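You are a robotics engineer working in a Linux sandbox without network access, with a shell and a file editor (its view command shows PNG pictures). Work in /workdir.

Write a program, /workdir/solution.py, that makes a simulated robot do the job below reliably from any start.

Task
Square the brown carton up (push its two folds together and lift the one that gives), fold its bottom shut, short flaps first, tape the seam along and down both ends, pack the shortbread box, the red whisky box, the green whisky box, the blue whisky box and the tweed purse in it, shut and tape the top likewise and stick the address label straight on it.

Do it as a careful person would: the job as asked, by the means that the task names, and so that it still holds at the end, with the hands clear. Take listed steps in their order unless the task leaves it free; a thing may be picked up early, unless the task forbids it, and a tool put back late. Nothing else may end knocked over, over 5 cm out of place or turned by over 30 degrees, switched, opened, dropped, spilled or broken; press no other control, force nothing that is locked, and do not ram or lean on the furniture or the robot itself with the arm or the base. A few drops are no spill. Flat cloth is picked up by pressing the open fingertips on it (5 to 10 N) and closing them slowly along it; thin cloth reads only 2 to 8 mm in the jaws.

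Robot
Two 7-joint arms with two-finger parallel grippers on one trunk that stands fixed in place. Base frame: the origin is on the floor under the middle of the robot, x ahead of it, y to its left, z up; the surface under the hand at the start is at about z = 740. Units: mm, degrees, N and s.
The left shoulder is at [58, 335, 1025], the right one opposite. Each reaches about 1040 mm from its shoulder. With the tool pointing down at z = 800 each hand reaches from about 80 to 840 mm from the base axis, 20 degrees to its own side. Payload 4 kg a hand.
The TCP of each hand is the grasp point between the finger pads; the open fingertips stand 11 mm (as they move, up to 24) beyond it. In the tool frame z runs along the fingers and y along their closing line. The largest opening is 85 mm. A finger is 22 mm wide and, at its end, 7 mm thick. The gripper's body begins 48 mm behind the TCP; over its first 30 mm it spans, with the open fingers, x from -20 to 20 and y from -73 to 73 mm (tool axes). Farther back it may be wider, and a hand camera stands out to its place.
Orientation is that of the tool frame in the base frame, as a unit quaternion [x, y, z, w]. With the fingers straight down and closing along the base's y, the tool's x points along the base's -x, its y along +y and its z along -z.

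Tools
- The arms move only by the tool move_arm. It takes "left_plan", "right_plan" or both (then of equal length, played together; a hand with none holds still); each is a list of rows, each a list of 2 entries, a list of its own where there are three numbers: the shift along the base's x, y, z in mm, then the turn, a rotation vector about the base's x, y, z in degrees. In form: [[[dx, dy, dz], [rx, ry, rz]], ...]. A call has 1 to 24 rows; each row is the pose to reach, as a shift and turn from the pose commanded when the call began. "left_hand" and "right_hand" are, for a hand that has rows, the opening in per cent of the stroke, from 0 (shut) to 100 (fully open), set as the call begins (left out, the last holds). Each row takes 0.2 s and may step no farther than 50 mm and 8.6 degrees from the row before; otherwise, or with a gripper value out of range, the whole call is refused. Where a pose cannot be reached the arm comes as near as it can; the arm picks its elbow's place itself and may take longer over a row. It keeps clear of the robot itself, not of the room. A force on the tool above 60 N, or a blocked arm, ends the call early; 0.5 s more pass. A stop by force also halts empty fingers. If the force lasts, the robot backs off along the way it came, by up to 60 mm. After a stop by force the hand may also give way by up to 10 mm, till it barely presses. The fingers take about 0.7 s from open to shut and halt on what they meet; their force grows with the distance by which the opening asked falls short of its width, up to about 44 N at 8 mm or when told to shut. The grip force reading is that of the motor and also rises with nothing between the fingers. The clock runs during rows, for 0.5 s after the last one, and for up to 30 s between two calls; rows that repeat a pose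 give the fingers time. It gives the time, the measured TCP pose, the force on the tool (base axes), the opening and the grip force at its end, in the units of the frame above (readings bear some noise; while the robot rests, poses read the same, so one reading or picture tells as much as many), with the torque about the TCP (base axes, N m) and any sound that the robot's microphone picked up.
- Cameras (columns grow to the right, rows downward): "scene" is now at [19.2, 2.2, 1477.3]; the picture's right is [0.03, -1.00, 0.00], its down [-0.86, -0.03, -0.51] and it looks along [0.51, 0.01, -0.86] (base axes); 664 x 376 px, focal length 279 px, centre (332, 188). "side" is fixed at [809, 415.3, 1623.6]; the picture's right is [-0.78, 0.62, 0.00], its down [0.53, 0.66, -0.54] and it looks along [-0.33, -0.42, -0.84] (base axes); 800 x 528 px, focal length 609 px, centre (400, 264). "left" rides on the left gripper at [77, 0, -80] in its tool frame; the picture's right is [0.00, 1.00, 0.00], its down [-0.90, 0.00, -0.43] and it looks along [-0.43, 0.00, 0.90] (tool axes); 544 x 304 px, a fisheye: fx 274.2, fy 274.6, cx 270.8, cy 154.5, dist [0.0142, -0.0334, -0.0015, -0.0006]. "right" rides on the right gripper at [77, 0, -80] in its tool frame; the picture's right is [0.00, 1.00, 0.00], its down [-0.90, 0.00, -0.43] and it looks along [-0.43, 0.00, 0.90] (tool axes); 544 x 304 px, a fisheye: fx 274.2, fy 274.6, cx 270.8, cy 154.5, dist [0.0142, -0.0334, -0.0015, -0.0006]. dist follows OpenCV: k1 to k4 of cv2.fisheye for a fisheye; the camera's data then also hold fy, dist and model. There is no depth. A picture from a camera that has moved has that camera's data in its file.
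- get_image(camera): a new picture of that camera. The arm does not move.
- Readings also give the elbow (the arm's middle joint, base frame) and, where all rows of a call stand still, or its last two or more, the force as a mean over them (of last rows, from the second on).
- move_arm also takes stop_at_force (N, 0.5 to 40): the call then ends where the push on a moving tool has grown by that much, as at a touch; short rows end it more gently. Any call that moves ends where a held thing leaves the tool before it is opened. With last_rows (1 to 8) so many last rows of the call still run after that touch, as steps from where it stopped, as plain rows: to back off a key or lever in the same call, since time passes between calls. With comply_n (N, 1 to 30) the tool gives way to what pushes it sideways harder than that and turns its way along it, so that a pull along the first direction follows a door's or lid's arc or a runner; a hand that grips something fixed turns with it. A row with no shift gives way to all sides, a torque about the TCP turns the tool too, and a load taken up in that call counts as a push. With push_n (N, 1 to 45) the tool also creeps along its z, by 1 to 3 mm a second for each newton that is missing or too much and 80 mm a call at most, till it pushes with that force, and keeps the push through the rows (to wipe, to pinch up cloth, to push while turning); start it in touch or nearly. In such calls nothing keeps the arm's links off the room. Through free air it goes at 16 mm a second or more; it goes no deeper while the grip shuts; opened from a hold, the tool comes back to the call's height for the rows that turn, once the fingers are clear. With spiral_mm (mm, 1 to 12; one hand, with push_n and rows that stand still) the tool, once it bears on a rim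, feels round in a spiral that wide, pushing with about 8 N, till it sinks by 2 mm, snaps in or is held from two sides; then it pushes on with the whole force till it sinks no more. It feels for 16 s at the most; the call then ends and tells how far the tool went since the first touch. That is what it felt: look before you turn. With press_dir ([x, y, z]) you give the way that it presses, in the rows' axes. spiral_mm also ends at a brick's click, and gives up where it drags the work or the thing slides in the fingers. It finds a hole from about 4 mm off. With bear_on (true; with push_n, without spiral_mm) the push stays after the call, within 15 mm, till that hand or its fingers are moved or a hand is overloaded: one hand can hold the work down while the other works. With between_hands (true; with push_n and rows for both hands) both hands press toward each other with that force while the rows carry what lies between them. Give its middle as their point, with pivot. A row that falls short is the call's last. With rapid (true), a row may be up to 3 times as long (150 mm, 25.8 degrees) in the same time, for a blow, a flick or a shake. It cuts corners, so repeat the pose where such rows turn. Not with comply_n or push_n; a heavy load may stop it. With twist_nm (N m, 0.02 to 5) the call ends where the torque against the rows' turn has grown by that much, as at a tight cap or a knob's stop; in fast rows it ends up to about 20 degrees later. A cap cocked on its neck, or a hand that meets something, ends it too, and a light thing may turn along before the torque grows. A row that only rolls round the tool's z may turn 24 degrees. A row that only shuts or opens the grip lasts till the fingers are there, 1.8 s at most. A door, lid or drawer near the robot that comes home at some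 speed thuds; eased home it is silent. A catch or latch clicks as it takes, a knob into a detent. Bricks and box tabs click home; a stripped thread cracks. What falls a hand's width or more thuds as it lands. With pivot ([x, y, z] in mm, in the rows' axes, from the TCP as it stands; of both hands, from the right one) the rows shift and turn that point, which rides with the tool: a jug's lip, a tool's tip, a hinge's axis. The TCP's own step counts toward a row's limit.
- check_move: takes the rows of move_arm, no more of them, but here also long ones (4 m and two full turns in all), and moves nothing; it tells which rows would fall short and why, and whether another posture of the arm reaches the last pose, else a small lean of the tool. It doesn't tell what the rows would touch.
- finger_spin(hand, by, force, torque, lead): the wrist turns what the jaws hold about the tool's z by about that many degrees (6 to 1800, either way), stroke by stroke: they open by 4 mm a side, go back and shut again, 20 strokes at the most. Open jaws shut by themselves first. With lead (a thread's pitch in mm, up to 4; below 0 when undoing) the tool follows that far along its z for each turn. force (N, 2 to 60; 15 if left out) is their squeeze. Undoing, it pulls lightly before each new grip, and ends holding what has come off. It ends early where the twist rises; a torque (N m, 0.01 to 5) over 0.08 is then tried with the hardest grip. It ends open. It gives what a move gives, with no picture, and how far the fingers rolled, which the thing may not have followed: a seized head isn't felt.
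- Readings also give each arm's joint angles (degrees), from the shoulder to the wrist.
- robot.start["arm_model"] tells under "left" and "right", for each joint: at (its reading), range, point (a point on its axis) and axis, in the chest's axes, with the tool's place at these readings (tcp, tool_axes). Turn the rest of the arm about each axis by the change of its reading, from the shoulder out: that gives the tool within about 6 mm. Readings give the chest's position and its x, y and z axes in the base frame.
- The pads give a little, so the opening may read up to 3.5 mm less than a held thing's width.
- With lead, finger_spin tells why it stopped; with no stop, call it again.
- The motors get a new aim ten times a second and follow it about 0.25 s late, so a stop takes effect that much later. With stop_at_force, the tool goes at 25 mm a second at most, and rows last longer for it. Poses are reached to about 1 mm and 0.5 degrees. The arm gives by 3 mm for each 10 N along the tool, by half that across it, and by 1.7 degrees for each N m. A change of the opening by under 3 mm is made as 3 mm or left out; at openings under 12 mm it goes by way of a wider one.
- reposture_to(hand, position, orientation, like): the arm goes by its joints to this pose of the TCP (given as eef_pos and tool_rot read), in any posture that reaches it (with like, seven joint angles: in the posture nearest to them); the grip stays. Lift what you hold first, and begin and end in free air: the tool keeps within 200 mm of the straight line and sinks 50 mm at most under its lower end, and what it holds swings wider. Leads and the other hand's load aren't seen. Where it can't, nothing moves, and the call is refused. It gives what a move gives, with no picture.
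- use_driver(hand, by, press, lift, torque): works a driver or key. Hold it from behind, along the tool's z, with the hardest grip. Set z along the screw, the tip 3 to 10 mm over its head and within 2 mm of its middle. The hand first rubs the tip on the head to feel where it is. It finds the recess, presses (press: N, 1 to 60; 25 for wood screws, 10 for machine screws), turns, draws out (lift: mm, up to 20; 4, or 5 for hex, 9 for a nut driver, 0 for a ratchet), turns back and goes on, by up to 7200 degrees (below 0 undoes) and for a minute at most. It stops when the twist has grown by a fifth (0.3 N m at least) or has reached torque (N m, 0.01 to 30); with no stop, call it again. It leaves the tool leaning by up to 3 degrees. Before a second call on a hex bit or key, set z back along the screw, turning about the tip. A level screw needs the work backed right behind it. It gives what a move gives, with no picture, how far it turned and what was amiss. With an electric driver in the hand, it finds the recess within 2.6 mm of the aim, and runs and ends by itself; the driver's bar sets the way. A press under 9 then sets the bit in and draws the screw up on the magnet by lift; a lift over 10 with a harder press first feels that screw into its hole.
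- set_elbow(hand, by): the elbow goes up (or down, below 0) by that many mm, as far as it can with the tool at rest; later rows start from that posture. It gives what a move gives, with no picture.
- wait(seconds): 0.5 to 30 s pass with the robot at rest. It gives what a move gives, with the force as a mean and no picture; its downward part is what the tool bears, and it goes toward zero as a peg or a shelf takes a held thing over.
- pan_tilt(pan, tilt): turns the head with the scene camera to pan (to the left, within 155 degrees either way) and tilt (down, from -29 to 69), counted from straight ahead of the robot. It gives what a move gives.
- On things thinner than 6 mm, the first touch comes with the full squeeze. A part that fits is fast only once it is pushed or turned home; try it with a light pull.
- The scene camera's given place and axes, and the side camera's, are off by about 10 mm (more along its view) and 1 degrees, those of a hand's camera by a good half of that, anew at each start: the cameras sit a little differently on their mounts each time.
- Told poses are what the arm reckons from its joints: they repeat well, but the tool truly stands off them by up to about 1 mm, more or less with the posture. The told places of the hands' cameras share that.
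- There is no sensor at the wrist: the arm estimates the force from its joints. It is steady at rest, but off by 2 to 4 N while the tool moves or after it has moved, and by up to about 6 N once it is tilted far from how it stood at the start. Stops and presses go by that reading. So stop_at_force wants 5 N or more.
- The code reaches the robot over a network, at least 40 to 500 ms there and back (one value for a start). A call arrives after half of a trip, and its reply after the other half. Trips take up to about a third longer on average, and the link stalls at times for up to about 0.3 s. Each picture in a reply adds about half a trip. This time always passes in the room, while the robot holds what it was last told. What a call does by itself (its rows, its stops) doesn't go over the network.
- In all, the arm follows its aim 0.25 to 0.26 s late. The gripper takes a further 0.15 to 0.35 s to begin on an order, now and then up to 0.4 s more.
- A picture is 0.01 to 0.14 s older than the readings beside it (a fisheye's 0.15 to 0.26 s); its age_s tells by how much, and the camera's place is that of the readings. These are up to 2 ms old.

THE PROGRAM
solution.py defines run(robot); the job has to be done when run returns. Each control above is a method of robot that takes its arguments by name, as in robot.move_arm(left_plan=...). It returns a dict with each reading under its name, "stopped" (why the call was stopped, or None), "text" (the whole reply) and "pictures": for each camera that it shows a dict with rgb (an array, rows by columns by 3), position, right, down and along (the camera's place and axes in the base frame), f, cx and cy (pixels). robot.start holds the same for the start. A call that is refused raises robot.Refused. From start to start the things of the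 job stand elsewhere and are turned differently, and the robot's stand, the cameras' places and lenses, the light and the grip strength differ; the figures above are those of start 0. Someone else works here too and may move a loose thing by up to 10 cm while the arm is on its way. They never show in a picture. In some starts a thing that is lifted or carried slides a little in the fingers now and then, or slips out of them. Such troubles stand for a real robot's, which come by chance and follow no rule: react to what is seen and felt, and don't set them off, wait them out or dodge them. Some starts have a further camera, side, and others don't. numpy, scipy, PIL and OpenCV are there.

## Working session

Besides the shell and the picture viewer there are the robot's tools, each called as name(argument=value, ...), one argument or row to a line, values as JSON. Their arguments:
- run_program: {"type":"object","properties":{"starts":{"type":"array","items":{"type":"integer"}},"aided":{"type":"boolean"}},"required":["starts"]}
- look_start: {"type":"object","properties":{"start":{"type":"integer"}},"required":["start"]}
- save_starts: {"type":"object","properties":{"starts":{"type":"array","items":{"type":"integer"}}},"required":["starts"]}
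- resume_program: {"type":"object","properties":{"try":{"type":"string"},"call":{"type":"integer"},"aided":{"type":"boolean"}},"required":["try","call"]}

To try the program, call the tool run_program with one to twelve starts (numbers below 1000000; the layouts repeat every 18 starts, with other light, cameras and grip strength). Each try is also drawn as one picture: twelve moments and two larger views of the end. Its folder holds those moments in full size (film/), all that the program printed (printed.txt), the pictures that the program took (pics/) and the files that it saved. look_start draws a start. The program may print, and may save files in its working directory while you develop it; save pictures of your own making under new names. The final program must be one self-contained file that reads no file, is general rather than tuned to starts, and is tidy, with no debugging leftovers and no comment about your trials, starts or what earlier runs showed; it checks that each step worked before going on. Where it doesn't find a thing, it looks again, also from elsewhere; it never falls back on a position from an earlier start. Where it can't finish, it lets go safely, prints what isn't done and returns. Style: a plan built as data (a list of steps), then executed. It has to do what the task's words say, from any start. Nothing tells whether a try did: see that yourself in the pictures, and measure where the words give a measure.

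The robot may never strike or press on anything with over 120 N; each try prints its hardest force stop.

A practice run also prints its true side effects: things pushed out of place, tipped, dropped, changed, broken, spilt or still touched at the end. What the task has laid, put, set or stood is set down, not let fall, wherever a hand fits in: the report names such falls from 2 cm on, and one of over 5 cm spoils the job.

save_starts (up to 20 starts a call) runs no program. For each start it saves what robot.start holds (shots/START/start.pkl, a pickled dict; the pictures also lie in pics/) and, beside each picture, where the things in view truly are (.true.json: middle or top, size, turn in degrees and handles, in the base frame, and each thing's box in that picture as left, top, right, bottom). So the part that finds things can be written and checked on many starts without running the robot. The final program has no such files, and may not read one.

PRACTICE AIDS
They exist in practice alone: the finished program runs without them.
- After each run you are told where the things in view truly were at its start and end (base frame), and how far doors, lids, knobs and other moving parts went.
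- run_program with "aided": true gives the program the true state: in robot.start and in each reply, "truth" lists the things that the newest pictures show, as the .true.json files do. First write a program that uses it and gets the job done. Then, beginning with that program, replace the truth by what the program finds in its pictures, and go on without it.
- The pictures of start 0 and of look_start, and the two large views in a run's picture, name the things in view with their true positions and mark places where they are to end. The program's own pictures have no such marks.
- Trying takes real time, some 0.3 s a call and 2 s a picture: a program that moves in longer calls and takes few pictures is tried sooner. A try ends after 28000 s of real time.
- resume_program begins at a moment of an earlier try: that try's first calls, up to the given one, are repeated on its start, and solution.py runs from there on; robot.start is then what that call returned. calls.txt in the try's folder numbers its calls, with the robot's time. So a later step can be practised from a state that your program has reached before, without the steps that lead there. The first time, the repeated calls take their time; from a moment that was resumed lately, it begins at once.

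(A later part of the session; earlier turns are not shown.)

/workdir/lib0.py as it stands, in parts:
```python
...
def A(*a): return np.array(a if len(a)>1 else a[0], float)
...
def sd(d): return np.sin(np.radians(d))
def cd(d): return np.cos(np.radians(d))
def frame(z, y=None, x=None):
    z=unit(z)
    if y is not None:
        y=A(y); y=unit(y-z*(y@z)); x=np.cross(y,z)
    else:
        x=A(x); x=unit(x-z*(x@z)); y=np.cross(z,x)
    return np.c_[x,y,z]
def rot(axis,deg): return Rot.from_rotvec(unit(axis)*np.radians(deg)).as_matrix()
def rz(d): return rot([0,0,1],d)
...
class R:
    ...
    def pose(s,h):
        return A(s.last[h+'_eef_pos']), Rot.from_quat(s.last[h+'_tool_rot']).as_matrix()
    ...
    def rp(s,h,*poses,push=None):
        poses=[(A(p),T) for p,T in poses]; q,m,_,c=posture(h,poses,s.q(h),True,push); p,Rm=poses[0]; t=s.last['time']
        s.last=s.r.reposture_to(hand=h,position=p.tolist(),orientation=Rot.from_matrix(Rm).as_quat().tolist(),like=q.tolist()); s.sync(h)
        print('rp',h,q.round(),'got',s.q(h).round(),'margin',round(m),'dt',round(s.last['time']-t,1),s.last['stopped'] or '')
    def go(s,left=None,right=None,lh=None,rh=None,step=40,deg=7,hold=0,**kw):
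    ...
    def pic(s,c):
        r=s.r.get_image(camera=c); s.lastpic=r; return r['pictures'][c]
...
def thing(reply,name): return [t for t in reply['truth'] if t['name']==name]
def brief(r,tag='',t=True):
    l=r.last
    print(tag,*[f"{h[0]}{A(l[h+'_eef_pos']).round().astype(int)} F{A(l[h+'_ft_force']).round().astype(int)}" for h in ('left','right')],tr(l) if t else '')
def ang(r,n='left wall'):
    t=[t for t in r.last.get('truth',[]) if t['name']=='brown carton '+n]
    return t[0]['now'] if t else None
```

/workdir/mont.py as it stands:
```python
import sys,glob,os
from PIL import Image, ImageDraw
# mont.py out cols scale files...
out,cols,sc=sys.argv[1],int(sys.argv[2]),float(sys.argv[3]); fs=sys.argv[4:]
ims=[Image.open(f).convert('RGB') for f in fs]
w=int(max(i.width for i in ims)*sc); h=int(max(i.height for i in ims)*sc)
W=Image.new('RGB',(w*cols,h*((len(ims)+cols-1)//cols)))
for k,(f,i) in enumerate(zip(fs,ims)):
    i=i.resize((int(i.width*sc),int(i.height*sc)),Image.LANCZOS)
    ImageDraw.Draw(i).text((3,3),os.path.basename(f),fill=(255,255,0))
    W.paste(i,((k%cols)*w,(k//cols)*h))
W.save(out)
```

resume_program(
  try="010_start0",
  call=4,
  aided=true,
)

```text
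start 0: the program ran to its end; ended at 71 s after 14 calls; force stops 0; side effects: parcel right is still touched; parcel left is still touched; gift malt green is still touched; picture: runs/014_start0/film.png
truly, at the start (base frame, mm): brown carton middle [483.0, -17.0, 742.0], turned -86.0 degrees; shortbread box middle [566.0, 215.0, 758.0], turned -105.0 degrees; brown carton inside top [439.0, -21.0, 818.0], turned -86.0 degrees; whisky box middle [333.0, 197.0, 758.0], turned 94.0 degrees; whisky box middle [403.0, 183.0, 758.0], turned -85.0 degrees; whisky box middle [678.0, 57.0, 758.0], turned -149.0 degrees; tweed purse middle [722.0, 212.0, 752.0], turned 54.0 degrees; address label middle [710.0, -386.0, 815.0], turned -101.0 degrees; brown carton back bottom flap middle [406.0, -173.0, 751.0], turned to 0.0 degrees (shut 90.0, open 0.0); brown carton back wall middle [495.0, -167.0, 751.0], turned to 178.0 degrees (shut 90.0, open 0.0); blue connector middle [495.0, 341.0, 748.0], turned 176.0 degrees; red connector middle [445.0, 344.0, 748.0], turned 176.0 degrees; white connector middle [395.0, 347.0, 748.0], turned 176.0 degrees; brown carton back top flap middle [583.0, -160.0, 751.0], turned to 0.0 degrees (shut 90.0, open 0.0); yellow connector middle [348.0, 350.0, 748.0], turned 176.0 degrees; red tape gun middle [486.0, -361.0, 769.0], turned -9.0 degrees
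truly, at the end (base frame, mm): brown carton middle [483.0, -28.0, 752.0], turned -86.0 degrees; shortbread box middle [566.0, 215.0, 758.0], turned -105.0 degrees; brown carton inside top [439.0, -38.0, 829.0], turned -86.0 degrees; whisky box middle [333.0, 197.0, 758.0], turned 94.0 degrees; whisky box middle [402.0, 185.0, 758.0], turned -86.0 degrees; whisky box middle [678.0, 57.0, 758.0], turned -149.0 degrees; tweed purse middle [722.0, 212.0, 752.0], turned 54.0 degrees; address label middle [710.0, -386.0, 815.0], turned -101.0 degrees; brown carton left wall middle [477.0, 50.0, 833.0], turned to 69.4 degrees (shut 90.0, open 0.0); brown carton right wall middle [493.0, -172.0, 810.0], turned to 69.4 degrees (shut 90.0, open 0.0); brown carton left top flap middle [562.0, 56.0, 833.0], turned to 0.0 degrees (shut 90.0, open 0.0); brown carton left bottom flap middle [392.0, 44.0, 833.0], turned to 0.0 degrees (shut 90.0, open 0.0); brown carton right top flap middle [578.0, -165.0, 810.0], turned to -0.0 degrees (shut 90.0, open 0.0); brown carton back wall middle [487.0, -94.0, 891.0], turned to 110.6 degrees (shut 90.0, open 0.0); brown carton right bottom flap middle [408.0, -178.0, 810.0], turned to -0.0 degrees (shut 90.0, open 0.0); brown carton back top flap middle [576.0, -87.0, 891.0], turned to 0.0 degrees (shut 90.0, open 0.0)
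truly, parts that move: brown carton back bottom flap turns from 90 (shut) to 0 (open) degrees: 0 at the start, 0 to 0 on the way, 0 at the end; brown carton back wall turns from 90 (shut) to 0 (open) degrees: 178 at the start, 59.4 to 178 on the way, 110.6 at the end; brown carton back top flap turns from 90 (shut) to 0 (open) degrees: 0 at the start, 0 to 0 on the way, 0 at the end; brown carton left wall turns from 90 (shut) to 0 (open) degrees: 2 at the start, 2 to 120.6 on the way, 69.4 at the end; brown carton left bottom flap turns from 90 (shut) to 0 (open) degrees: 0 at the start, 0 to 0 on the way, 0 at the end; brown carton left top flap turns from 90 (shut) to 0 (open) degrees: 0 at the start, 0 to 0 on the way, 0 at the end; brown carton front bottom flap turns from 90 (shut) to 0 (open) degrees: 0 at the start, 0 to 0 on the way, 0 at the end; brown carton front top flap turns from 90 (shut) to 0 (open) degrees: 0 at the start, 0 to 0 on the way, 0 at the end
 l[474 111 765] F[ 0  0 -1] r[ 502 -292  765] F[0 2 0] Bb=0 Bt=0 Bw=178 C[483,-17,742]y-86t0 Ft=0 Lb=0 Lt=0 Lw=2 in[439,-21,818]
 l[475 106 765] F[-1 12  1] r[ 501 -286  766] F[  3 -10   0] Bb=0 Bt=0 Bw=178 C[483,-17,742]y-86t0 Fb=0 Lb=0 Lt=0 Lw=2 in[439,-20,818]
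(40, 12, 34.9) l[475 105 765] F[-4 41  8] r[ 500 -285  777] F[  4 -38   1] Bb=0 Bt=0 Bw=173.7 C[483,-17,742]y-86t0 Ft=0 Lb=0 Lt=0 Lw=6.3 in[439,-20,818]
(25, 35, 37.1) l[476 103 765] F[-2 25  5] r[ 501 -280  814] F[  2 -18   4] Bb=0 Bt=0 Bw=159.1 C[484,-20,742]y-86t0 Ft=0 Lb=0 Lt=0 Lw=20.9 in[440,-23,818]
(8, 10, 38.5) l[475 101 764] F[0 8 3] r[ 501 -280  823] F[ 0 -5  1] Bb=0 Bt=0 Bw=156.8 C[484,-23,743]y-86t1 Fb=0 Lb=0 Lt=0 Lw=23.2 in[439,-25,820]
s0 5.425736009989251
60 l[473 102 766] F[ 1  3 -2] r[ 498 -217  889] F[ 1 -3  1] Bb=0 Bt=0 Bw=114.3 C[483,-28,745]y-85t2 Fb=0 Ft=0 Lb=0 Lt=0 Lw=65.7 in[439,-34,822]
90 l[473 107 765] F[ 0  2 -2] r[ 492 -142  909] F[ 1 -2  0] Bb=0 Bt=0 Bw=83.5 C[483,-27,751]y-86t3 Fb=0 Ft=0 Lb=0 Lt=0 Lw=96.6 in[439,-34,828]
back l[473 107 765] F[ 0  1 -1] r[ 498 -238  873] F[0 0 1] Bb=0 Bt=0 Bw=122.8 C[483,-26,748]y-85t3 Lb=0 Lt=0 Lw=57.2 Rb=-0 Rt=-0 in[439,-34,824]
110 l[474 107 769] F[ 1 -2  9] r[489 -91 900] F[ 0 -1  0] Bb=0 Bt=0 Bw=59.5 C[483,-28,758]y-86t4 Lb=0 Lt=0 Lw=120.5 Rb=-0 Rt=-0 in[440,-37,835]
back l[474 107 769] F[ 1 -1 10] r[ 497 -217  888] F[1 0 0] Bb=0 Bt=0 Bw=110.4 C[483,-28,752]y-86t5 Lb=0 Lt=0 Lw=69.6 Rb=-0 Rt=-0 in[439,-38,829]
 l[474 107 769] F[ 1 -1  9] r[ 497 -217  888] F[1 1 0] Bb=0 Bt=0 Bw=110.6 C[483,-28,752]y-86t5 Lb=0 Lt=0 Lw=69.4 Rb=-0 Rt=-0 in[439,-38,829]
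```

```bash
cd /workdir && ls runs/014_start0/pics && python3 mont.py v/m.png 2 0.8 runs/014_start0/pics/*side.png
```

```text
016_side.json
016_side.png
020_side.json
020_side.png
025_side.json
025_side.png
```

View /workdir/v/m.png

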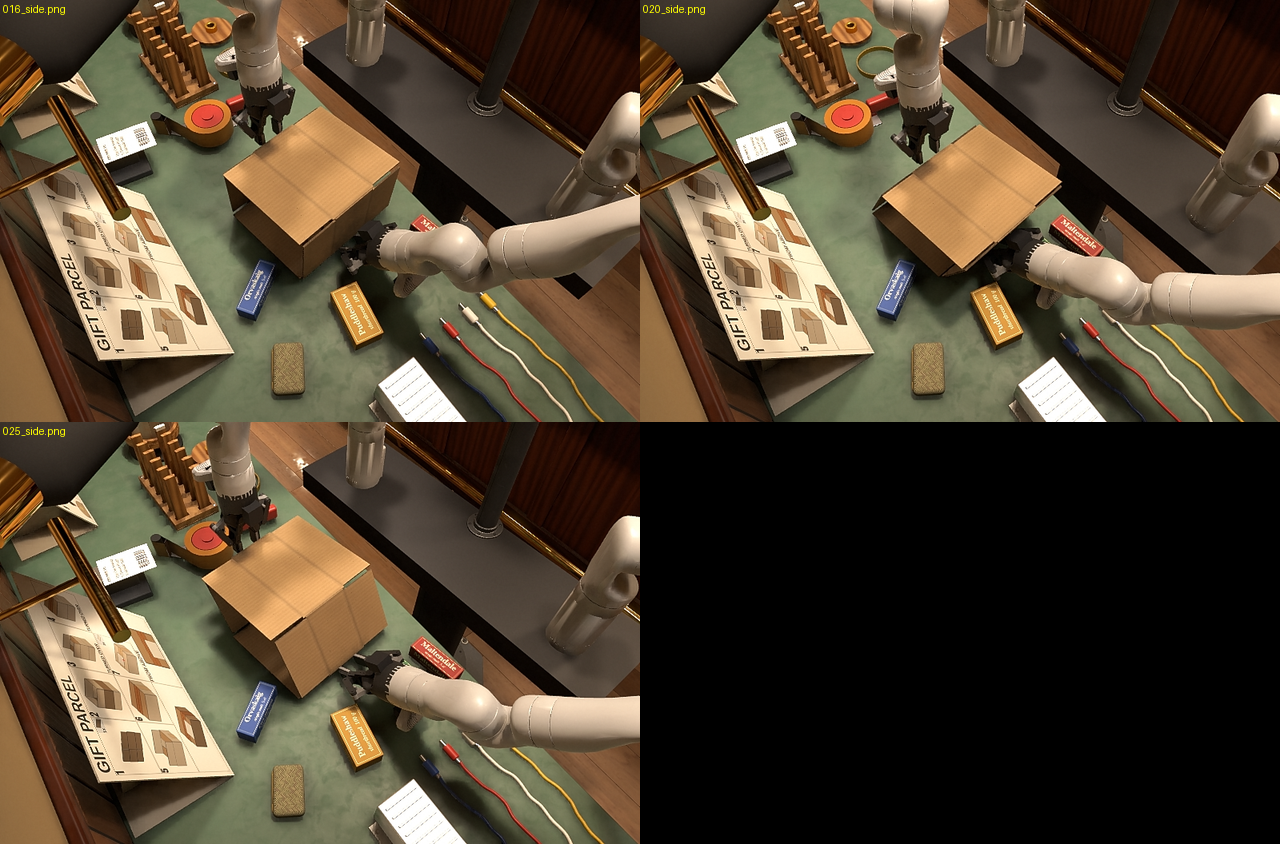

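```bash
cd /workdir && cat > t6.py <<'E'
def run(robot):
    r=R(robot)
    C=A(483,-17,740)
    a=rz(-86)[:,0]; b=np.cross(Z,a)     # a: to the right fold, b: to the top flaps
    RL=frame(-Z,x=-a); RR=frame(-Z,x=a)
    TIP=23.5
    def L(s,h,t=0): T=rot(b,-t)@RL; return (C+a*s+Z*h-T@A(-11,0,TIP),T)
    def Rr(s,h,t=0): T=rot(b,t)@RR; return (C+a*s+Z*h-T@A(-11,0,TIP),T)
    s0=10
    def arc(th,dz=0): return Rr(110+s0+150*cd(th)+3*sd(th),150*sd(th)-5+dz,0)
    p,T=r.pose('left'); r.go(left=(p-a*30+Z*20,T)); brief(r,'left off')
    for th in (55,45,35,25,15):
        r.go(right=arc(th),step=10); brief(r,th)
    r.last=robot.wait(seconds=30); brief(r)
    r.pic('side')
E
cat lib0.py t6.py > solution.py; cat runs/014_start0/calls.txt | tail -3
```

```text
16 50.3 s move_arm
17 70.9 s wait
18 71.0 s get_image
```

resume_program(
  try="014_start0",
  call=18,
  aided=true,
)

```text
start 0: the program ran to its end; ended at 109 s after 8 calls; force stops 0; side effects: none; picture: runs/015_start0/film.png
truly, at the start (base frame, mm): brown carton middle [483.0, -17.0, 742.0], turned -86.0 degrees; shortbread box middle [566.0, 215.0, 758.0], turned -105.0 degrees; brown carton inside top [439.0, -21.0, 818.0], turned -86.0 degrees; whisky box middle [333.0, 197.0, 758.0], turned 94.0 degrees; whisky box middle [403.0, 183.0, 758.0], turned -85.0 degrees; whisky box middle [678.0, 57.0, 758.0], turned -149.0 degrees; tweed purse middle [722.0, 212.0, 752.0], turned 54.0 degrees; address label middle [710.0, -386.0, 815.0], turned -101.0 degrees; brown carton back bottom flap middle [406.0, -173.0, 751.0], turned to 0.0 degrees (shut 90.0, open 0.0); brown carton back wall middle [495.0, -167.0, 751.0], turned to 178.0 degrees (shut 90.0, open 0.0); blue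 connector middle [495.0, 341.0, 748.0], turned 176.0 degrees; red connector middle [445.0, 344.0, 748.0], turned 176.0 degrees; white connector middle [395.0, 347.0, 748.0], turned 176.0 degrees; brown carton back top flap middle [583.0, -160.0, 751.0], turned to 0.0 degrees (shut 90.0, open 0.0); yellow connector middle [348.0, 350.0, 748.0], turned 176.0 degrees; red tape gun middle [486.0, -361.0, 769.0], turned -9.0 degrees
truly, at the end (base frame, mm): brown carton middle [482.0, -26.0, 742.0], turned -86.0 degrees; shortbread box middle [566.0, 215.0, 758.0], turned -105.0 degrees; brown carton inside top [438.0, -29.0, 819.0], turned -86.0 degrees; whisky box middle [333.0, 197.0, 758.0], turned 94.0 degrees; whisky box middle [400.0, 191.0, 758.0], turned -86.0 degrees; whisky box middle [678.0, 57.0, 758.0], turned -149.0 degrees; tweed purse middle [722.0, 212.0, 752.0], turned 54.0 degrees; address label middle [710.0, -386.0, 815.0], turned -101.0 degrees; red tape gun middle [486.0, -362.0, 769.0], turned -9.0 degrees; brown carton left wall middle [477.0, 45.0, 808.0], turned to 57.2 degrees (shut 90.0, open 0.0); brown carton right wall middle [493.0, -178.0, 806.0], turned to 57.2 degrees (shut 90.0, open 0.0); brown carton left top flap middle [562.0, 51.0, 808.0], turned to 0.0 degrees (shut 90.0, open 0.0); brown carton left bottom flap middle [392.0, 39.0, 808.0], turned to 0.0 degrees (shut 90.0, open 0.0); brown carton right top flap middle [578.0, -172.0, 806.0], turned to 0.0 degrees (shut 90.0, open 0.0); brown carton right bottom flap middle [408.0, -184.0, 806.0], turned to 0.0 degrees (shut 90.0, open 0.0); brown carton front top flap middle [571.0, -20.0, 742.0], turned to 0.0 degrees (shut 90.0, open 0.0)
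truly, parts that move: brown carton back bottom flap turns from 90 (shut) to 0 (open) degrees: 0 at the start, 0 to 0 on the way, 0 at the end; brown carton back wall turns from 90 (shut) to 0 (open) degrees: 178 at the start, 59.4 to 178 on the way, 122.8 at the end; brown carton back top flap turns from 90 (shut) to 0 (open) degrees: 0 at the start, 0 to 0 on the way, 0 at the end; brown carton left wall turns from 90 (shut) to 0 (open) degrees: 2 at the start, 2 to 120.6 on the way, 57.2 at the end; brown carton left bottom flap turns from 90 (shut) to 0 (open) degrees: 0 at the start, 0 to 0 on the way, 0 at the end; brown carton left top flap turns from 90 (shut) to 0 (open) degrees: 0 at the start, 0 to 0 on the way, 0 at the end; brown carton front bottom flap turns from 90 (shut) to 0 (open) degrees: 0 at the start, 0 to 0 on the way, -0 at the end; brown carton front top flap turns from 90 (shut) to 0 (open) degrees: 0 at the start, 0 to 0 on the way, 0 at the end
left off l[472 139 785] F[ 1 -1 -2] r[ 497 -216  888] F[ 2  0 -1] Bb=0 Bt=0 Bw=116.5 C[482,-26,742]y-86t0 Lb=0 Lt=0 Lw=63.5 Rt=0 in[438,-29,819]
55 l[472 139 785] F[ 1 -1 -2] r[ 498 -236  881] F[2 2 1] Bb=0 Bt=0 Bw=122.7 C[482,-26,742]y-86t0 Lb=0 Lt=0 Lw=57.3 Rt=0 in[438,-29,819]
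45 l[472 139 785] F[ 1 -1 -2] r[ 500 -255  864] F[1 2 0] Bb=0 Bt=0 Bw=122.8 C[482,-26,742]y-86t0 Lb=0 Lt=0 Lw=57.2 Rt=0 in[438,-29,819]
35 l[472 139 785] F[ 1 -1 -2] r[ 501 -271  844] F[2 0 0] Bb=0 Bt=0 Bw=122.8 C[482,-26,742]y-86t0 Lb=0 Lt=0 Lw=57.2 Rt=0 in[438,-29,819]
25 l[472 139 785] F[ 1 -1 -2] r[ 502 -284  822] F[1 1 2] Bw=122.8 C[482,-26,742]y-86t0 Fb=-0 Ft=0 Lb=0 Lt=0 Lw=57.2 Rt=0 in[438,-29,819]
15 l[472 139 785] F[ 1 -1 -2] r[ 502 -293  797] F[1 1 1] C[482,-26,742]y-86t0 Fb=-0 Ft=0 Lb=0 Lt=0 Lw=57.2 Rt=0 in[438,-29,819]
 l[472 139 785] F[ 1 -1 -2] r[ 502 -292  797] F[1 1 2] C[482,-26,742]y-86t0 Fb=-0 Ft=0 Lb=0 Lt=0 Lw=57.2 Rt=0 in[438,-29,819]
```

```bash
cd /workdir && cat > t6.py <<'E'
def run(robot):
    r=R(robot)
    C=A(482,-26,740)
    a=rz(-86)[:,0]; b=np.cross(Z,a)
    RR=frame(-Z,x=a); TIP=23.5
    p,T=r.pose('left'); r.go(left=(p-a*60+Z*200,T))
    def top(th,dz=0): return (C+a*(110-25+147*cd(th))+Z*(6+147*sd(th)+dz+TIP),RR)
    p,T=r.pose('right'); r.go(right=[(p+Z*110,T),top(57,15)],rh=30)
    r.go(right=top(57,-1.5),step=4); brief(r,'on')
    r.go(right=[top(t,-1.5) for t in range(62,91,4)],step=15); brief(r,90)
    for mx in (135,152):
        r.go(right=[top(t,-1.5) for t in range(94,mx+1,4)]+[top(mx,-1.5)],step=15); brief(r,mx)
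        r.pic('side')
        r.go(right=[top(t,-1.5) for t in range(mx,110,-4)]+[top(110,45)],step=15); brief(r,'rel')
        r.last=robot.wait(seconds=5); th=ang(r) or 180-ang(r,'back wall'); brief(r)
        Cc=thing(r.last,'brown carton')
        r.go(right=[top(th,30),top(th,5)]); r.go(right=top(th,-1.5),step=4)
        r.go(right=[top(t,-1.5) for t in np.linspace(th,90,8)],step=15); brief(r,90)
E
cat lib0.py t6.py > solution.py; cat runs/015_start0/calls.txt | tail -1
```

```text
26 109.2 s get_image
```

resume_program(
  try="015_start0",
  call=26,
  aided=true,
)

```text
start 0: the program ran to its end; ended at 154 s after 18 calls; force stops 0; side effects: none; picture: runs/016_start0/film.png
truly, at the start (base frame, mm): brown carton middle [483.0, -17.0, 742.0], turned -86.0 degrees; shortbread box middle [566.0, 215.0, 758.0], turned -105.0 degrees; brown carton inside top [439.0, -21.0, 818.0], turned -86.0 degrees; whisky box middle [333.0, 197.0, 758.0], turned 94.0 degrees; whisky box middle [403.0, 183.0, 758.0], turned -85.0 degrees; whisky box middle [678.0, 57.0, 758.0], turned -149.0 degrees; tweed purse middle [722.0, 212.0, 752.0], turned 54.0 degrees; address label middle [710.0, -386.0, 815.0], turned -101.0 degrees; brown carton back bottom flap middle [406.0, -173.0, 751.0], turned to 0.0 degrees (shut 90.0, open 0.0); brown carton back wall middle [495.0, -167.0, 751.0], turned to 178.0 degrees (shut 90.0, open 0.0); blue connector middle [495.0, 341.0, 748.0], turned 176.0 degrees; red connector middle [445.0, 344.0, 748.0], turned 176.0 degrees; white connector middle [395.0, 347.0, 748.0], turned 176.0 degrees; brown carton back top flap middle [583.0, -160.0, 751.0], turned to 0.0 degrees (shut 90.0, open 0.0); yellow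 connector middle [348.0, 350.0, 748.0], turned 176.0 degrees; red tape gun middle [486.0, -361.0, 769.0], turned -9.0 degrees
truly, at the end (base frame, mm): brown carton middle [481.0, -15.0, 742.0], turned -86.0 degrees; shortbread box middle [566.0, 215.0, 758.0], turned -105.0 degrees; brown carton inside top [437.0, -18.0, 818.0], turned -86.0 degrees; whisky box middle [333.0, 197.0, 758.0], turned 94.0 degrees; whisky box middle [400.0, 191.0, 758.0], turned -86.0 degrees; whisky box middle [678.0, 57.0, 758.0], turned -149.0 degrees; tweed purse middle [722.0, 212.0, 752.0], turned 54.0 degrees; address label middle [710.0, -386.0, 815.0], turned -101.0 degrees; brown carton back wall middle [490.0, -138.0, 831.0], turned to 145.5 degrees (shut 90.0, open 0.0); brown carton back bottom flap middle [402.0, -144.0, 831.0], turned to 0.0 degrees (shut 90.0, open 0.0); brown carton back top flap middle [579.0, -131.0, 831.0], turned to 0.0 degrees (shut 90.0, open 0.0); brown carton right bottom flap middle [409.0, -193.0, 785.0], turned to 0.0 degrees (shut 90.0, open 0.0); brown carton right top flap middle [579.0, -181.0, 785.0], turned to 0.0 degrees (shut 90.0, open 0.0); brown carton left wall middle [478.0, 34.0, 788.0], turned to 34.5 degrees (shut 90.0, open 0.0); brown carton left bottom flap middle [393.0, 28.0, 788.0], turned to 0.0 degrees (shut 90.0, open 0.0); brown carton left top flap middle [562.0, 41.0, 788.0], turned to 0.0 degrees (shut 90.0, open 0.0)
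truly, parts that move: brown carton back bottom flap turns from 90 (shut) to 0 (open) degrees: 0 at the start, 0 to 0 on the way, 0 at the end; brown carton back wall turns from 90 (shut) to 0 (open) degrees: 178 at the start, 110.6 to 178 on the way, 145.5 at the end; brown carton back top flap turns from 90 (shut) to 0 (open) degrees: 0 at the start, 0 to 0 on the way, 0 at the end; brown carton left wall turns from 90 (shut) to 0 (open) degrees: 69.4 at the start, 34.5 to 69.4 on the way, 34.5 at the end; brown carton right wall turns from 90 (shut) to 0 (open) degrees: 69.4 at the start, 34.5 to 69.4 on the way, 34.5 at the end; brown carton left top flap turns from 90 (shut) to 0 (open) degrees: 0 at the start, 0 to 0 on the way, 0 at the end; brown carton left bottom flap turns from 90 (shut) to 0 (open) degrees: 0 at the start, 0 to 0 on the way, 0 at the end; brown carton right top flap turns from 90 (shut) to 0 (open) degrees: -0 at the start, -0 to -0 on the way, 0 at the end
on l[467 199 984] F[ 1 -1 -2] r[ 493 -191  892] F[2 1 0] Bb=0 Bt=0 Bw=126.9 C[482,-23,742]y-86t0 Fb=0 Lw=53.1 Rb=0 Rt=0 Rw=53.1
90 l[467 199 984] F[ 1 -1 -2] r[ 489 -111  915] F[-1 -1 -1] Bb=0 Bt=0 Bw=126.9 C[482,-23,742]y-86t0 Lb=0 Lt=0 Lw=53.1 Rb=0 Rt=0 Rw=53.1
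135 l[467 199 984] F[ 1 -1 -2] r[481  -8 872] F[ 1 -1  0] Bb=0 Bt=0 Bw=137.9 C[481,-16,742]y-86t0 Fb=0 Ft=0 Lb=0 Lt=0 Lw=42.1 Rw=42.1
rel l[467 199 984] F[ 1 -1 -2] r[484 -61 954] F[1 1 0] Bb=0 Bt=0 Bw=137.9 C[481,-16,742]y-86t0 Lb=0 Lt=0 Lw=42.1 Rb=0 Rw=42.1 in[437,-19,818]
 l[467 199 984] F[ 1 -1 -2] r[484 -61 953] F[ 2  1 -1] Bb=0 Bt=0 Bw=137.9 C[481,-16,742]y-86t0 Lb=0 Lt=0 Lw=42.1 Rb=0 Rw=42.1 in[437,-19,818]
90 l[467 199 984] F[ 1 -1 -2] r[ 488 -111  915] F[ 1 -1  0] Bb=0 Bt=0 Bw=140.3 C[481,-16,742]y-86t0 Lb=0 Lw=39.7 Rb=0 Rt=0 Rw=39.7 in[437,-19,818]
152 l[467 199 984] F[ 1 -1 -2] r[479  19 838] F[0 0 2] Bb=0 Bt=0 Bw=143.3 C[481,-16,742]y-86t0 Fb=0 Ft=0 Lb=0 Lt=0 Lw=36.7 in[437,-19,818]
rel l[467 199 984] F[ 1 -1 -2] r[485 -61 953] F[ 2  1 -1] Bb=0 Bt=0 Bw=143.3 C[481,-16,742]y-86t0 Lb=0 Lt=0 Lw=36.7 Rb=0 Rt=0 Rw=36.7
 l[467 199 984] F[ 1 -1 -2] r[485 -61 953] F[2 1 0] Bb=0 Bt=0 Bw=143.3 C[481,-16,742]y-86t0 Lb=0 Lt=0 Lw=36.7 Rb=0 Rt=0 Rw=36.7
90 l[467 199 984] F[ 0 -1 -1] r[ 488 -111  915] F[ 1 -2 -1] Bb=0 Bt=0 Bw=145.5 C[481,-15,742]y-86t0 Lb=0 Lt=0 Lw=34.5 Rb=0 Rt=0 Rw=34.5
```

```bash
cd /workdir
sed -n 10,18p runs/014_start0/calls.txt; cat > t6.py <<'E'
def run(robot):
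    r=R(robot)
    C=A(483,-28,740)
    a=rz(-86)[:,0]; b=np.cross(Z,a)
    RR=frame(-Z,x=a); TIP=23.5
    brief(r,'start')
    p,T=r.pose('left'); r.go(left=[(p-a*40+Z*15,T),(p-a*130+Z*100,T),(p-a*150+Z*220,T)],step=15); brief(r,'left off')
    def arc(th): return (C+a*(110+141*cd(th)+3*sd(th)+11)+Z*(3+141*sd(th)-3*cd(th)+TIP),RR)
    for mx in (135,153):
        r.go(right=[arc(t) for t in range(120,mx,4)]+[arc(mx)],step=10); brief(r,mx)
        r.pic('side')
        if mx==153:
            r.go(right=[arc(t) for t in range(mx,100,-4)],step=15); brief(r,'rel')
            r.go(right=[arc(t) for t in range(100,60,-4)],step=15); brief(r,'rel')
    r.pic('side'); r.last=robot.wait(seconds=5); brief(r)
E
cat lib0.py t6.py > solution.py
```

```text
10 40.4 s move_arm
11 42.2 s move_arm
12 42.3 s get_image
13 44.6 s move_arm
14 47.6 s move_arm
15 47.7 s get_image
16 50.3 s move_arm
17 70.9 s wait
18 71.0 s get_image
```

resume_program(
  try="014_start0",
  call=15,
  aided=true,
)

```text
start 0: the program ran to its end; ended at 70 s after 9 calls; force stops 0; side effects: none; picture: runs/017_start0/film.png
truly, at the start (base frame, mm): brown carton middle [483.0, -17.0, 742.0], turned -86.0 degrees; shortbread box middle [566.0, 215.0, 758.0], turned -105.0 degrees; brown carton inside top [439.0, -21.0, 818.0], turned -86.0 degrees; whisky box middle [333.0, 197.0, 758.0], turned 94.0 degrees; whisky box middle [403.0, 183.0, 758.0], turned -85.0 degrees; whisky box middle [678.0, 57.0, 758.0], turned -149.0 degrees; tweed purse middle [722.0, 212.0, 752.0], turned 54.0 degrees; address label middle [710.0, -386.0, 815.0], turned -101.0 degrees; brown carton back bottom flap middle [406.0, -173.0, 751.0], turned to 0.0 degrees (shut 90.0, open 0.0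); brown carton back wall middle [495.0, -167.0, 751.0], turned to 178.0 degrees (shut 90.0, open 0.0); blue connector middle [495.0, 341.0, 748.0], turned 176.0 degrees; red connector middle [445.0, 344.0, 748.0], turned 176.0 degrees; white connector middle [395.0, 347.0, 748.0], turned 176.0 degrees; brown carton back top flap middle [583.0, -160.0, 751.0], turned to 0.0 degrees (shut 90.0, open 0.0); yellow connector middle [348.0, 350.0, 748.0], turned 176.0 degrees; red tape gun middle [486.0, -361.0, 769.0], turned -9.0 degrees
truly, at the end (base frame, mm): brown carton middle [473.0, 120.0, 770.0], turned -86.0 degrees; shortbread box middle [566.0, 215.0, 758.0], turned -105.0 degrees; brown carton inside top [430.0, 98.0, 844.0], turned -86.0 degrees; whisky box middle [333.0, 197.0, 758.0], turned 94.0 degrees; whisky box middle [400.0, 202.0, 758.0], turned -85.0 degrees; whisky box middle [678.0, 57.0, 758.0], turned -149.0 degrees; tweed purse middle [722.0, 212.0, 752.0], turned 54.0 degrees; address label middle [710.0, -386.0, 815.0], turned -101.0 degrees; brown carton left wall middle [471.0, 154.0, 822.0], turned to 30.4 degrees (shut 90.0, open 0.0); red tape gun middle [486.0, -362.0, 769.0], turned -9.0 degrees; brown carton right wall middle [485.0, -59.0, 762.0], turned to 30.4 degrees (shut 90.0, open 0.0); brown carton back wall middle [483.0, -25.0, 814.0], turned to 149.6 degrees (shut 90.0, open 0.0); brown carton left bottom flap middle [386.0, 149.0, 822.0], turned to 0.0 degrees (shut 90.0, open 0.0); brown carton left top flap middle [555.0, 160.0, 822.0], turned to 0.0 degrees (shut 90.0, open 0.0); brown carton right top flap middle [570.0, -53.0, 762.0], turned to 0.0 degrees (shut 90.0, open 0.0); brown carton right bottom flap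 middle [400.0, -64.0, 762.0], turned to -0.0 degrees (shut 90.0, open 0.0)
truly, parts that move: brown carton back bottom flap turns from 90 (shut) to 0 (open) degrees: 0 at the start, 0 to 0 on the way, 0 at the end; brown carton back wall turns from 90 (shut) to 0 (open) degrees: 178 at the start, 59.4 to 178 on the way, 149.6 at the end; brown carton back top flap turns from 90 (shut) to 0 (open) degrees: 0 at the start, 0 to 0 on the way, 0 at the end; brown carton left wall turns from 90 (shut) to 0 (open) degrees: 2 at the start, 2 to 120.6 on the way, 30.4 at the end; brown carton left bottom flap turns from 90 (shut) to 0 (open) degrees: 0 at the start, 0 to 0 on the way, 0 at the end; brown carton left top flap turns from 90 (shut) to 0 (open) degrees: 0 at the start, 0 to 0 on the way, 0 at the end; brown carton front bottom flap turns from 90 (shut) to 0 (open) degrees: 0 at the start, 0 to 0 on the way, 0 at the end; brown carton front top flap turns from 90 (shut) to 0 (open) degrees: 0 at the start, 0 to 0.7 on the way, 0.7 at the end
start l[474 107 769] F[ 2 -2  9] r[488 -90 900] F[ 0 -2 -1] Bb=0 Bt=0 Bw=59.4 C[483,-28,758]y-86t4 Lb=0 Lt=0 Lw=120.6 Rb=-0 Rt=-0 in[440,-37,835]
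left off l[463 259 984] F[ 1 -4  0] r[488 -90 900] F[ 0  0 -1] Bb=0 Bt=0 Bw=128.9 C[473,109,768]y-86t14 Lb=0 Lt=0 Lw=51.1 Rb=-0 Rt=0 in[430,88,842]
135 l[463 259 983] F[ 1 -3  0] r[485 -52 868] F[ 2 -1  1] Bb=0 Bt=0 Bw=135.6 C[473,112,768]y-86t14 Lb=0 Lt=0 Lw=44.4 Rb=-0 Rt=0 in[430,90,843]
153 l[463 259 983] F[ 1 -3  0] r[482 -25 833] F[-1  0  1] Bb=0 Bt=0 Bw=153.4 C[473,120,770]y-86t15 Fb=0 Ft=0.7 Lb=0 Lw=26.6 Rt=0 in[430,98,844]
rel l[463 259 983] F[ 1 -3  0] r[ 489 -126  905] F[ 1  2 -1] Bb=0 Bt=0 Bw=149.6 C[473,120,770]y-86t15 Lb=0 Lt=0 Lw=30.4 Rt=0 in[430,98,844]
rel l[463 258 983] F[ 1 -3  0] r[ 495 -214  892] F[-1  2  0] Bb=0 Bt=0 Bw=149.6 C[473,120,770]y-86t15 Lb=0 Lt=0 Lw=30.4 Rt=0 in[430,98,844]
 l[463 258 983] F[ 1 -3  0] r[ 495 -213  892] F[-1  2  0] Bb=0 Bt=0 Bw=149.6 C[473,120,770]y-86t15 Lb=0 Lt=0 Lw=30.4 Rt=0 in[430,98,844]
```

```bash
cd /workdir && cat > t6.py <<'E'
def run(robot):
    r=R(robot)
    C=A(482,-26,740)
    a=rz(-86)[:,0]; b=np.cross(Z,a)
    RL=frame(-Z,x=-a); TIP=23.5
    def L(s,h,t=0): T=rot(b,-t)@RL; return (C+a*s+Z*h-T@A(-11,0,TIP),T)
    def V(th,inn=0,back=0,s0=0):
        al=max(45,th/2); z=-cd(al)*a-sd(al)*Z; T=frame(z,x=b)
        P2=C+a*(s0+107+(147-inn)*cd(th))+Z*(3+(147-inn)*sd(th))+3*(Z+a*np.tan(np.radians(90-th/2)))
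        if th>=90: mid=P2+z*20/np.tan(np.radians(th/2))
        else: mid=P2-a*(28.3/np.tan(np.radians(th))+14.15)-Z*14.15
        return (mid-z*(20+back),T)
    p,T=r.pose('left'); r.go(left=[(p+Z*60,T),L(-125,60,25),L(-125,10.5,25),L(-110,10.5,25)])
    p,T=r.pose('right'); r.go(right=(p+Z*150,T),rh=47)
    r.rp('right',V(57,0,50),V(90),V(170))
    r.go(right=V(57,0,0),step=8); brief(r,'on')
    r.go(right=[V(t,0) for t in range(62,91,4)],step=15); brief(r,90)
    r.go(right=V(90,4),step=15); brief(r,90)
    r.pic('side')
    r.go(left=[L(-140,40,25),L(-250,250,25)]); brief(r,'left off')
    for mx in (120,145,172):
        S=lambda t: np.clip((t-125)*2.5,0,110)
        r.go(right=[V(t,3,0,S(t)) for t in range(94,mx,4)]+[V(mx,3,0,S(mx))],step=15); brief(r,mx)
    r.pic('side')
E
cat > t6b.py <<'E'
E
python3 - <<'E'
s=open('/workdir/t6.py').read()
s=s.replace("""    for mx in (120,145,172):
""","""    for m0,mx in ((94,120),(124,145),(149,170)):
""").replace("range(94,mx,4)","range(m0,mx,4)")
s+="""    for m0,mx in ((166,140),(136,115),(111,90),(86,70)):
        r.go(right=[V(t,3 if t>100 else -2,0,S(170)) for t in range(m0,mx,-4)],step=15); brief(r,mx)
    r.go(right=V(70,0,60,S(170)),step=10); brief(r,'off'); r.pic('side')
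"""
open('/workdir/t6.py','w').write(s)
E
cat lib0.py t6.py > solution.py
```

```text
(no output)
```

resume_program(
  try="015_start0",
  call=26,
  aided=true,
)

```text
start 0: the program ran to its end; ended at 142 s after 18 calls; force stops 2, the hardest at 79 N; side effects: none; picture: runs/018_start0/film.png
truly, at the start (base frame, mm): brown carton middle [483.0, -17.0, 742.0], turned -86.0 degrees; shortbread box middle [566.0, 215.0, 758.0], turned -105.0 degrees; brown carton inside top [439.0, -21.0, 818.0], turned -86.0 degrees; whisky box middle [333.0, 197.0, 758.0], turned 94.0 degrees; whisky box middle [403.0, 183.0, 758.0], turned -85.0 degrees; whisky box middle [678.0, 57.0, 758.0], turned -149.0 degrees; tweed purse middle [722.0, 212.0, 752.0], turned 54.0 degrees; address label middle [710.0, -386.0, 815.0], turned -101.0 degrees; brown carton back bottom flap middle [406.0, -173.0, 751.0], turned to 0.0 degrees (shut 90.0, open 0.0); brown carton back wall middle [495.0, -167.0, 751.0], turned to 178.0 degrees (shut 90.0, open 0.0); blue connector middle [495.0, 341.0, 748.0], turned 176.0 degrees; red connector middle [445.0, 344.0, 748.0], turned 176.0 degrees; white connector middle [395.0, 347.0, 748.0], turned 176.0 degrees; brown carton back top flap middle [583.0, -160.0, 751.0], turned to 0.0 degrees (shut 90.0, open 0.0); yellow connector middle [348.0, 350.0, 748.0], turned 176.0 degrees; red tape gun middle [486.0, -361.0, 769.0], turned -9.0 degrees
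truly, at the end (base frame, mm): brown carton middle [498.0, -151.0, 742.0], turned -84.0 degrees; shortbread box middle [566.0, 215.0, 758.0], turned -105.0 degrees; whisky box middle [333.0, 197.0, 758.0], turned 94.0 degrees; whisky box middle [400.0, 191.0, 758.0], turned -86.0 degrees; whisky box middle [678.0, 57.0, 758.0], turned -149.0 degrees; tweed purse middle [722.0, 212.0, 752.0], turned 54.0 degrees; address label middle [710.0, -386.0, 815.0], turned -101.0 degrees; brown carton right wall middle [510.0, -272.0, 818.0], turned to 82.6 degrees (shut 90.0, open 0.0); brown carton right bottom flap middle [426.0, -280.0, 818.0], turned to -0.0 degrees (shut 90.0, open 0.0); brown carton right top flap middle [595.0, -263.0, 818.0], turned to -0.0 degrees (shut 90.0, open 0.0); red tape gun middle [486.0, -362.0, 769.0], turned -9.0 degrees; brown carton back wall middle [500.0, -170.0, 894.0], turned to 97.4 degrees (shut 90.0, open 0.0); brown carton back bottom flap middle [412.0, -179.0, 894.0], turned to 0.0 degrees (shut 90.0, open 0.0); brown carton back top flap middle [589.0, -161.0, 894.0], turned to 0.0 degrees (shut 90.0, open 0.0); oak stave middle [522.0, -491.0, 815.0], turned -4.0 degrees; oak stave middle [458.0, -487.0, 815.0], turned -4.0 degrees
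truly, parts that move: brown carton back bottom flap turns from 90 (shut) to 0 (open) degrees: 0 at the start, 0 to 0 on the way, 0 at the end; brown carton back wall turns from 90 (shut) to 0 (open) degrees: 178 at the start, 45 to 178 on the way, 97.4 at the end; brown carton back top flap turns from 90 (shut) to 0 (open) degrees: 0 at the start, 0 to 0 on the way, 0 at the end; brown carton left wall turns from 90 (shut) to 0 (open) degrees: 57.2 at the start, 56 to 135 on the way, 123.4 at the end; brown carton right wall turns from 90 (shut) to 0 (open) degrees: 57.2 at the start, 56 to 135 on the way, 82.6 at the end; brown carton left top flap turns from 90 (shut) to 0 (open) degrees: 0 at the start, 0 to 0 on the way, 0 at the end; brown carton left bottom flap turns from 90 (shut) to 0 (open) degrees: 0 at the start, 0 to 0 on the way, 0 at the end; brown carton right top flap turns from 90 (shut) to 0 (open) degrees: 0 at the start, 0 to 0 on the way, -0 at the end
rp right [-57.  73. -89. 100.  34.  60. -27.] got [-55.  72. -84.  99.  32.  58. -23.] margin 39 dt 4.7 
on l[473 106 767] F[2 3 1] r[ 496 -204  873] F[ 0 -9 11] Bb=0 Bt=0 Bw=122.8 C[488,-24,742]y-83t0 Lb=0 Lt=0 Lw=57.3 Rb=-0 Rt=-0 Rw=57.2
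90 l[473 107 766] F[ 1  6 -1] r[ 490 -136  897] F[ 1 -4 10] Bb=0 Bt=0 Bw=87.8 C[489,-26,742]y-83t0 Lb=0 Lt=0 Lw=92.2 Rb=-0 Rt=-0 Rw=92.2
90 l[473 107 766] F[ 1  6 -1] r[ 490 -135  896] F[ 0 -3 17] Bb=0 Bt=0 Bw=87.2 C[489,-26,742]y-83t0 Lb=0 Lt=0 Lw=92.8 Rb=-0 Rt=-0 Rw=92.8
left off l[ 462  244 1007] F[-1 -1 -2] r[ 490 -135  896] F[ 0 -3 17] Bb=0 Bt=0 Bw=87.1 C[489,-26,742]y-83t0 Fb=0 Ft=0 Lw=92.9 Rb=-0 Rt=-0 Rw=92.9
  ! ['stopped in row 8 (right hand): the held thing left the tool']
120 l[ 462  243 1006] F[ 0 -1 -2] r[484 -68 881] F[ 2 -2  2] Bb=0 Bt=0 Bw=57.3 C[491,-28,742]y-83t0 Fb=0 Ft=0 Lw=122.7 Rb=-0 Rt=-0 Rw=122.7
145 l[ 462  244 1007] F[ 1 -1 -1] r[485 -59 865] F[-6  8 42] Bb=0 Bt=0 Bw=45 C[493,-44,742]y-83t0 Fb=0 Ft=0 Lw=135 Rb=-0 Rt=-0 Rw=135
  ! ['stopped in row 3 (right hand): the force on the tool passed its limit at 72 N (the readings are from after the stop)']
170 l[ 462  243 1006] F[ 0 -1 -1] r[486 -60 866] F[1 0 8] Bb=0 Bt=0 Bw=45 C[495,-47,742]y-83t0 Fb=0 Ft=0 Lw=135 Rb=-0 Rt=-0 Rw=135
  ! ['stopped in row 5 (right hand): the force on the tool passed its limit at 79 N (the readings are from after the stop)']
140 l[ 463  244 1006] F[ 0 -1  1] r[488 -63 867] F[ 2 -1  7] Bb=0 Bt=0 Bw=45 C[496,-51,742]y-83t0 Fb=0 Ft=0 Rb=-0 Rt=-0 Rw=135 in[452,-56,818]
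115 l[ 463  243 1006] F[0 0 1] r[ 493 -185  880] F[1 3 3] Bb=0 Bt=0 Bw=56.6 C[499,-144,742]y-84t0 Fb=0 Ft=0 Lw=123.4 Rb=-0 Rt=-0 Rw=123.4
90 l[ 463  243 1007] F[-1  1  1] r[ 498 -243  895] F[1 1 6] Bb=0 Bt=0 Bw=78.6 C[499,-151,742]y-84t0 Fb=0.1 Ft=0 Rb=-0 Rt=-0 Rw=101.4
70 l[ 462  243 1007] F[-1  1  1] r[ 501 -279  896] F[ 0  0 19] Bb=0 Bt=0 Bw=92.3 C[499,-151,742]y-84t0 Fb=0.1 Ft=0 Rb=-0 Rt=-0 Rw=87.7
off l[ 463  243 1006] F[-1  1  1] r[ 502 -328  924] F[ 2 -1 -1] Bb=0 Bt=0 Bw=97.4 C[498,-151,742]y-84t0 Rb=-0 Rt=-0 Rw=82.6
```

```bash
cd /workdir && sed -n 27,45p runs/018_start0/calls.txt | tr '\n' ';'; cat > t6.py <<'E'
def run(robot):
    r=R(robot)
    C=A(491,-28,740)
    a=rz(-83)[:,0]; b=np.cross(Z,a)
    RL=frame(-Z,x=-a); TIP=23.5
    def V(th,inn=0,back=0,s0=0):
        al=max(45,th/2); z=-cd(al)*a-sd(al)*Z; T=frame(z,x=b)
        P2=C+a*(s0+107+(147-inn)*cd(th))+Z*(3+(147-inn)*sd(th))+3*(Z+a*np.tan(np.radians(90-th/2)))
        if th>=90: mid=P2+z*20/np.tan(np.radians(th/2))
        else: mid=P2-a*(28.3/np.tan(np.radians(th))+14.15)-Z*14.15
        return (mid-z*(20+back),T)
    brief(r)
    r.last=robot.wait(seconds=30); brief(r)
    r.go(right=[V(t,0) for t in range(118,96,-4)],step=15); brief(r,98)
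    r.go(right=V(96,0,60),step=10); brief(r,'off'); r.pic('side')
    r.last=robot.wait(seconds=30); brief(r)
E
cat lib0.py t6.py > solution.py
```

```text
27 111.9 s move_arm;28 113.3 s move_arm;29 118.0 s reposture_to;30 120.6 s move_arm;31 122.8 s move_arm;32 123.6 s move_arm;33 123.7 s get_image;34 126.1 s move_arm;35 128.5 s move_arm;36 131.0 s move_arm;37 132.1 s move_arm;38 132.2 s get_image;39 133.6 s move_arm;40 136.4 s move_arm;41 138.2 s move_arm;42 139.6 s move_arm;43 141.6 s move_arm;44 141.7 s get_image;
```

resume_program(
  try="018_start0",
  call=35,
  aided=true,
)

```text
start 0: the program ran to its end; ended at 194 s after 5 calls; force stops 0; side effects: none; picture: runs/019_start0/film.png
truly, at the start (base frame, mm): brown carton middle [483.0, -17.0, 742.0], turned -86.0 degrees; shortbread box middle [566.0, 215.0, 758.0], turned -105.0 degrees; brown carton inside top [439.0, -21.0, 818.0], turned -86.0 degrees; whisky box middle [333.0, 197.0, 758.0], turned 94.0 degrees; whisky box middle [403.0, 183.0, 758.0], turned -85.0 degrees; whisky box middle [678.0, 57.0, 758.0], turned -149.0 degrees; tweed purse middle [722.0, 212.0, 752.0], turned 54.0 degrees; address label middle [710.0, -386.0, 815.0], turned -101.0 degrees; brown carton back bottom flap middle [406.0, -173.0, 751.0], turned to 0.0 degrees (shut 90.0, open 0.0); brown carton back wall middle [495.0, -167.0, 751.0], turned to 178.0 degrees (shut 90.0, open 0.0); blue connector middle [495.0, 341.0, 748.0], turned 176.0 degrees; red connector middle [445.0, 344.0, 748.0], turned 176.0 degrees; white connector middle [395.0, 347.0, 748.0], turned 176.0 degrees; brown carton back top flap middle [583.0, -160.0, 751.0], turned to 0.0 degrees (shut 90.0, open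 0.0); yellow connector middle [348.0, 350.0, 748.0], turned 176.0 degrees; red tape gun middle [486.0, -361.0, 769.0], turned -9.0 degrees
truly, at the end (base frame, mm): brown carton middle [497.0, -28.0, 742.0], turned -82.0 degrees; shortbread box middle [566.0, 215.0, 758.0], turned -105.0 degrees; whisky box middle [333.0, 197.0, 758.0], turned 94.0 degrees; whisky box middle [400.0, 191.0, 758.0], turned -86.0 degrees; whisky box middle [678.0, 57.0, 758.0], turned -149.0 degrees; tweed purse middle [722.0, 212.0, 752.0], turned 54.0 degrees; address label middle [710.0, -386.0, 815.0], turned -101.0 degrees; brown carton back wall middle [502.0, -67.0, 890.0], turned to 105.2 degrees (shut 90.0, open 0.0); brown carton right wall middle [515.0, -158.0, 816.0], turned to 74.8 degrees (shut 90.0, open 0.0); brown carton back bottom flap middle [414.0, -79.0, 890.0], turned to 0.0 degrees (shut 90.0, open 0.0); brown carton back top flap middle [590.0, -54.0, 890.0], turned to 0.0 degrees (shut 90.0, open 0.0); brown carton right bottom flap middle [431.0, -170.0, 815.0], turned to -0.0 degrees (shut 90.0, open 0.0); brown carton right top flap middle [599.0, -146.0, 815.0], turned to -0.0 degrees (shut 90.0, open 0.0); brown carton front bottom flap middle [409.0, -41.0, 742.0], turned to 0.1 degrees (shut 90.0, open 0.0); brown carton front top flap middle [585.0, -16.0, 742.0], turned to 0.0 degrees (shut 90.0, open 0.0); brown carton left wall middle [484.0, 63.0, 817.0], turned to 74.8 degrees (shut 90.0, open 0.0)
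truly, parts that move: brown carton back bottom flap turns from 90 (shut) to 0 (open) degrees: 0 at the start, 0 to 0 on the way, 0 at the end; brown carton back wall turns from 90 (shut) to 0 (open) degrees: 178 at the start, 57.3 to 178 on the way, 105.2 at the end; brown carton back top flap turns from 90 (shut) to 0 (open) degrees: 0 at the start, 0 to 0 on the way, 0 at the end; brown carton left wall turns from 90 (shut) to 0 (open) degrees: 57.2 at the start, 56 to 122.7 on the way, 74.8 at the end; brown carton right wall turns from 90 (shut) to 0 (open) degrees: 57.2 at the start, 56 to 122.7 on the way, 74.8 at the end; brown carton left top flap turns from 90 (shut) to 0 (open) degrees: 0 at the start, 0 to 0 on the way, 0 at the end; brown carton left bottom flap turns from 90 (shut) to 0 (open) degrees: 0 at the start, 0 to 0 on the way, 0 at the end; brown carton right top flap turns from 90 (shut) to 0 (open) degrees: 0 at the start, 0 to 0 on the way, -0 at the end
 l[ 463  243 1006] F[ 0 -1 -2] r[485 -68 881] F[ 2 -2  2] Bb=0 Bt=0 Bw=57.3 C[491,-28,742]y-83t0 Fb=0 Ft=0 Lw=122.7 Rb=-0 Rt=-0 Rw=122.7
 l[ 463  243 1006] F[ 0 -1 -2] r[485 -68 882] F[ 2 -2  1] Bb=0 Bt=0 Bw=57.4 C[491,-28,742]y-83t0 Fb=0 Ft=0 Lw=122.6 Rb=-0 Rt=-0 Rw=122.6
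98 l[ 463  243 1006] F[ 0 -2 -2] r[ 503 -119  896] F[2 2 6] Bb=0 Bt=0 Bw=77.7 C[497,-29,742]y-82t0 Fb=0 Ft=0 Lw=102.4 Rb=-0 Rt=-0 Rw=102.4
off l[ 463  243 1006] F[ 1 -2 -2] r[ 508 -163  938] F[ 1  0 -1] Bb=0 Bt=0 Bw=104.9 C[497,-28,742]y-82t0 Fb=0.1 Ft=0 Lw=75.1 Rb=-0 Rt=-0 Rw=75.1
 l[ 463  243 1006] F[ 1 -2 -2] r[ 508 -163  938] F[ 1  0 -1] Bb=0 Bt=0 Bw=105.2 C[497,-28,742]y-82t0 Fb=0.1 Ft=0 Lw=74.8 Rb=-0 Rt=-0 Rw=74.8
```

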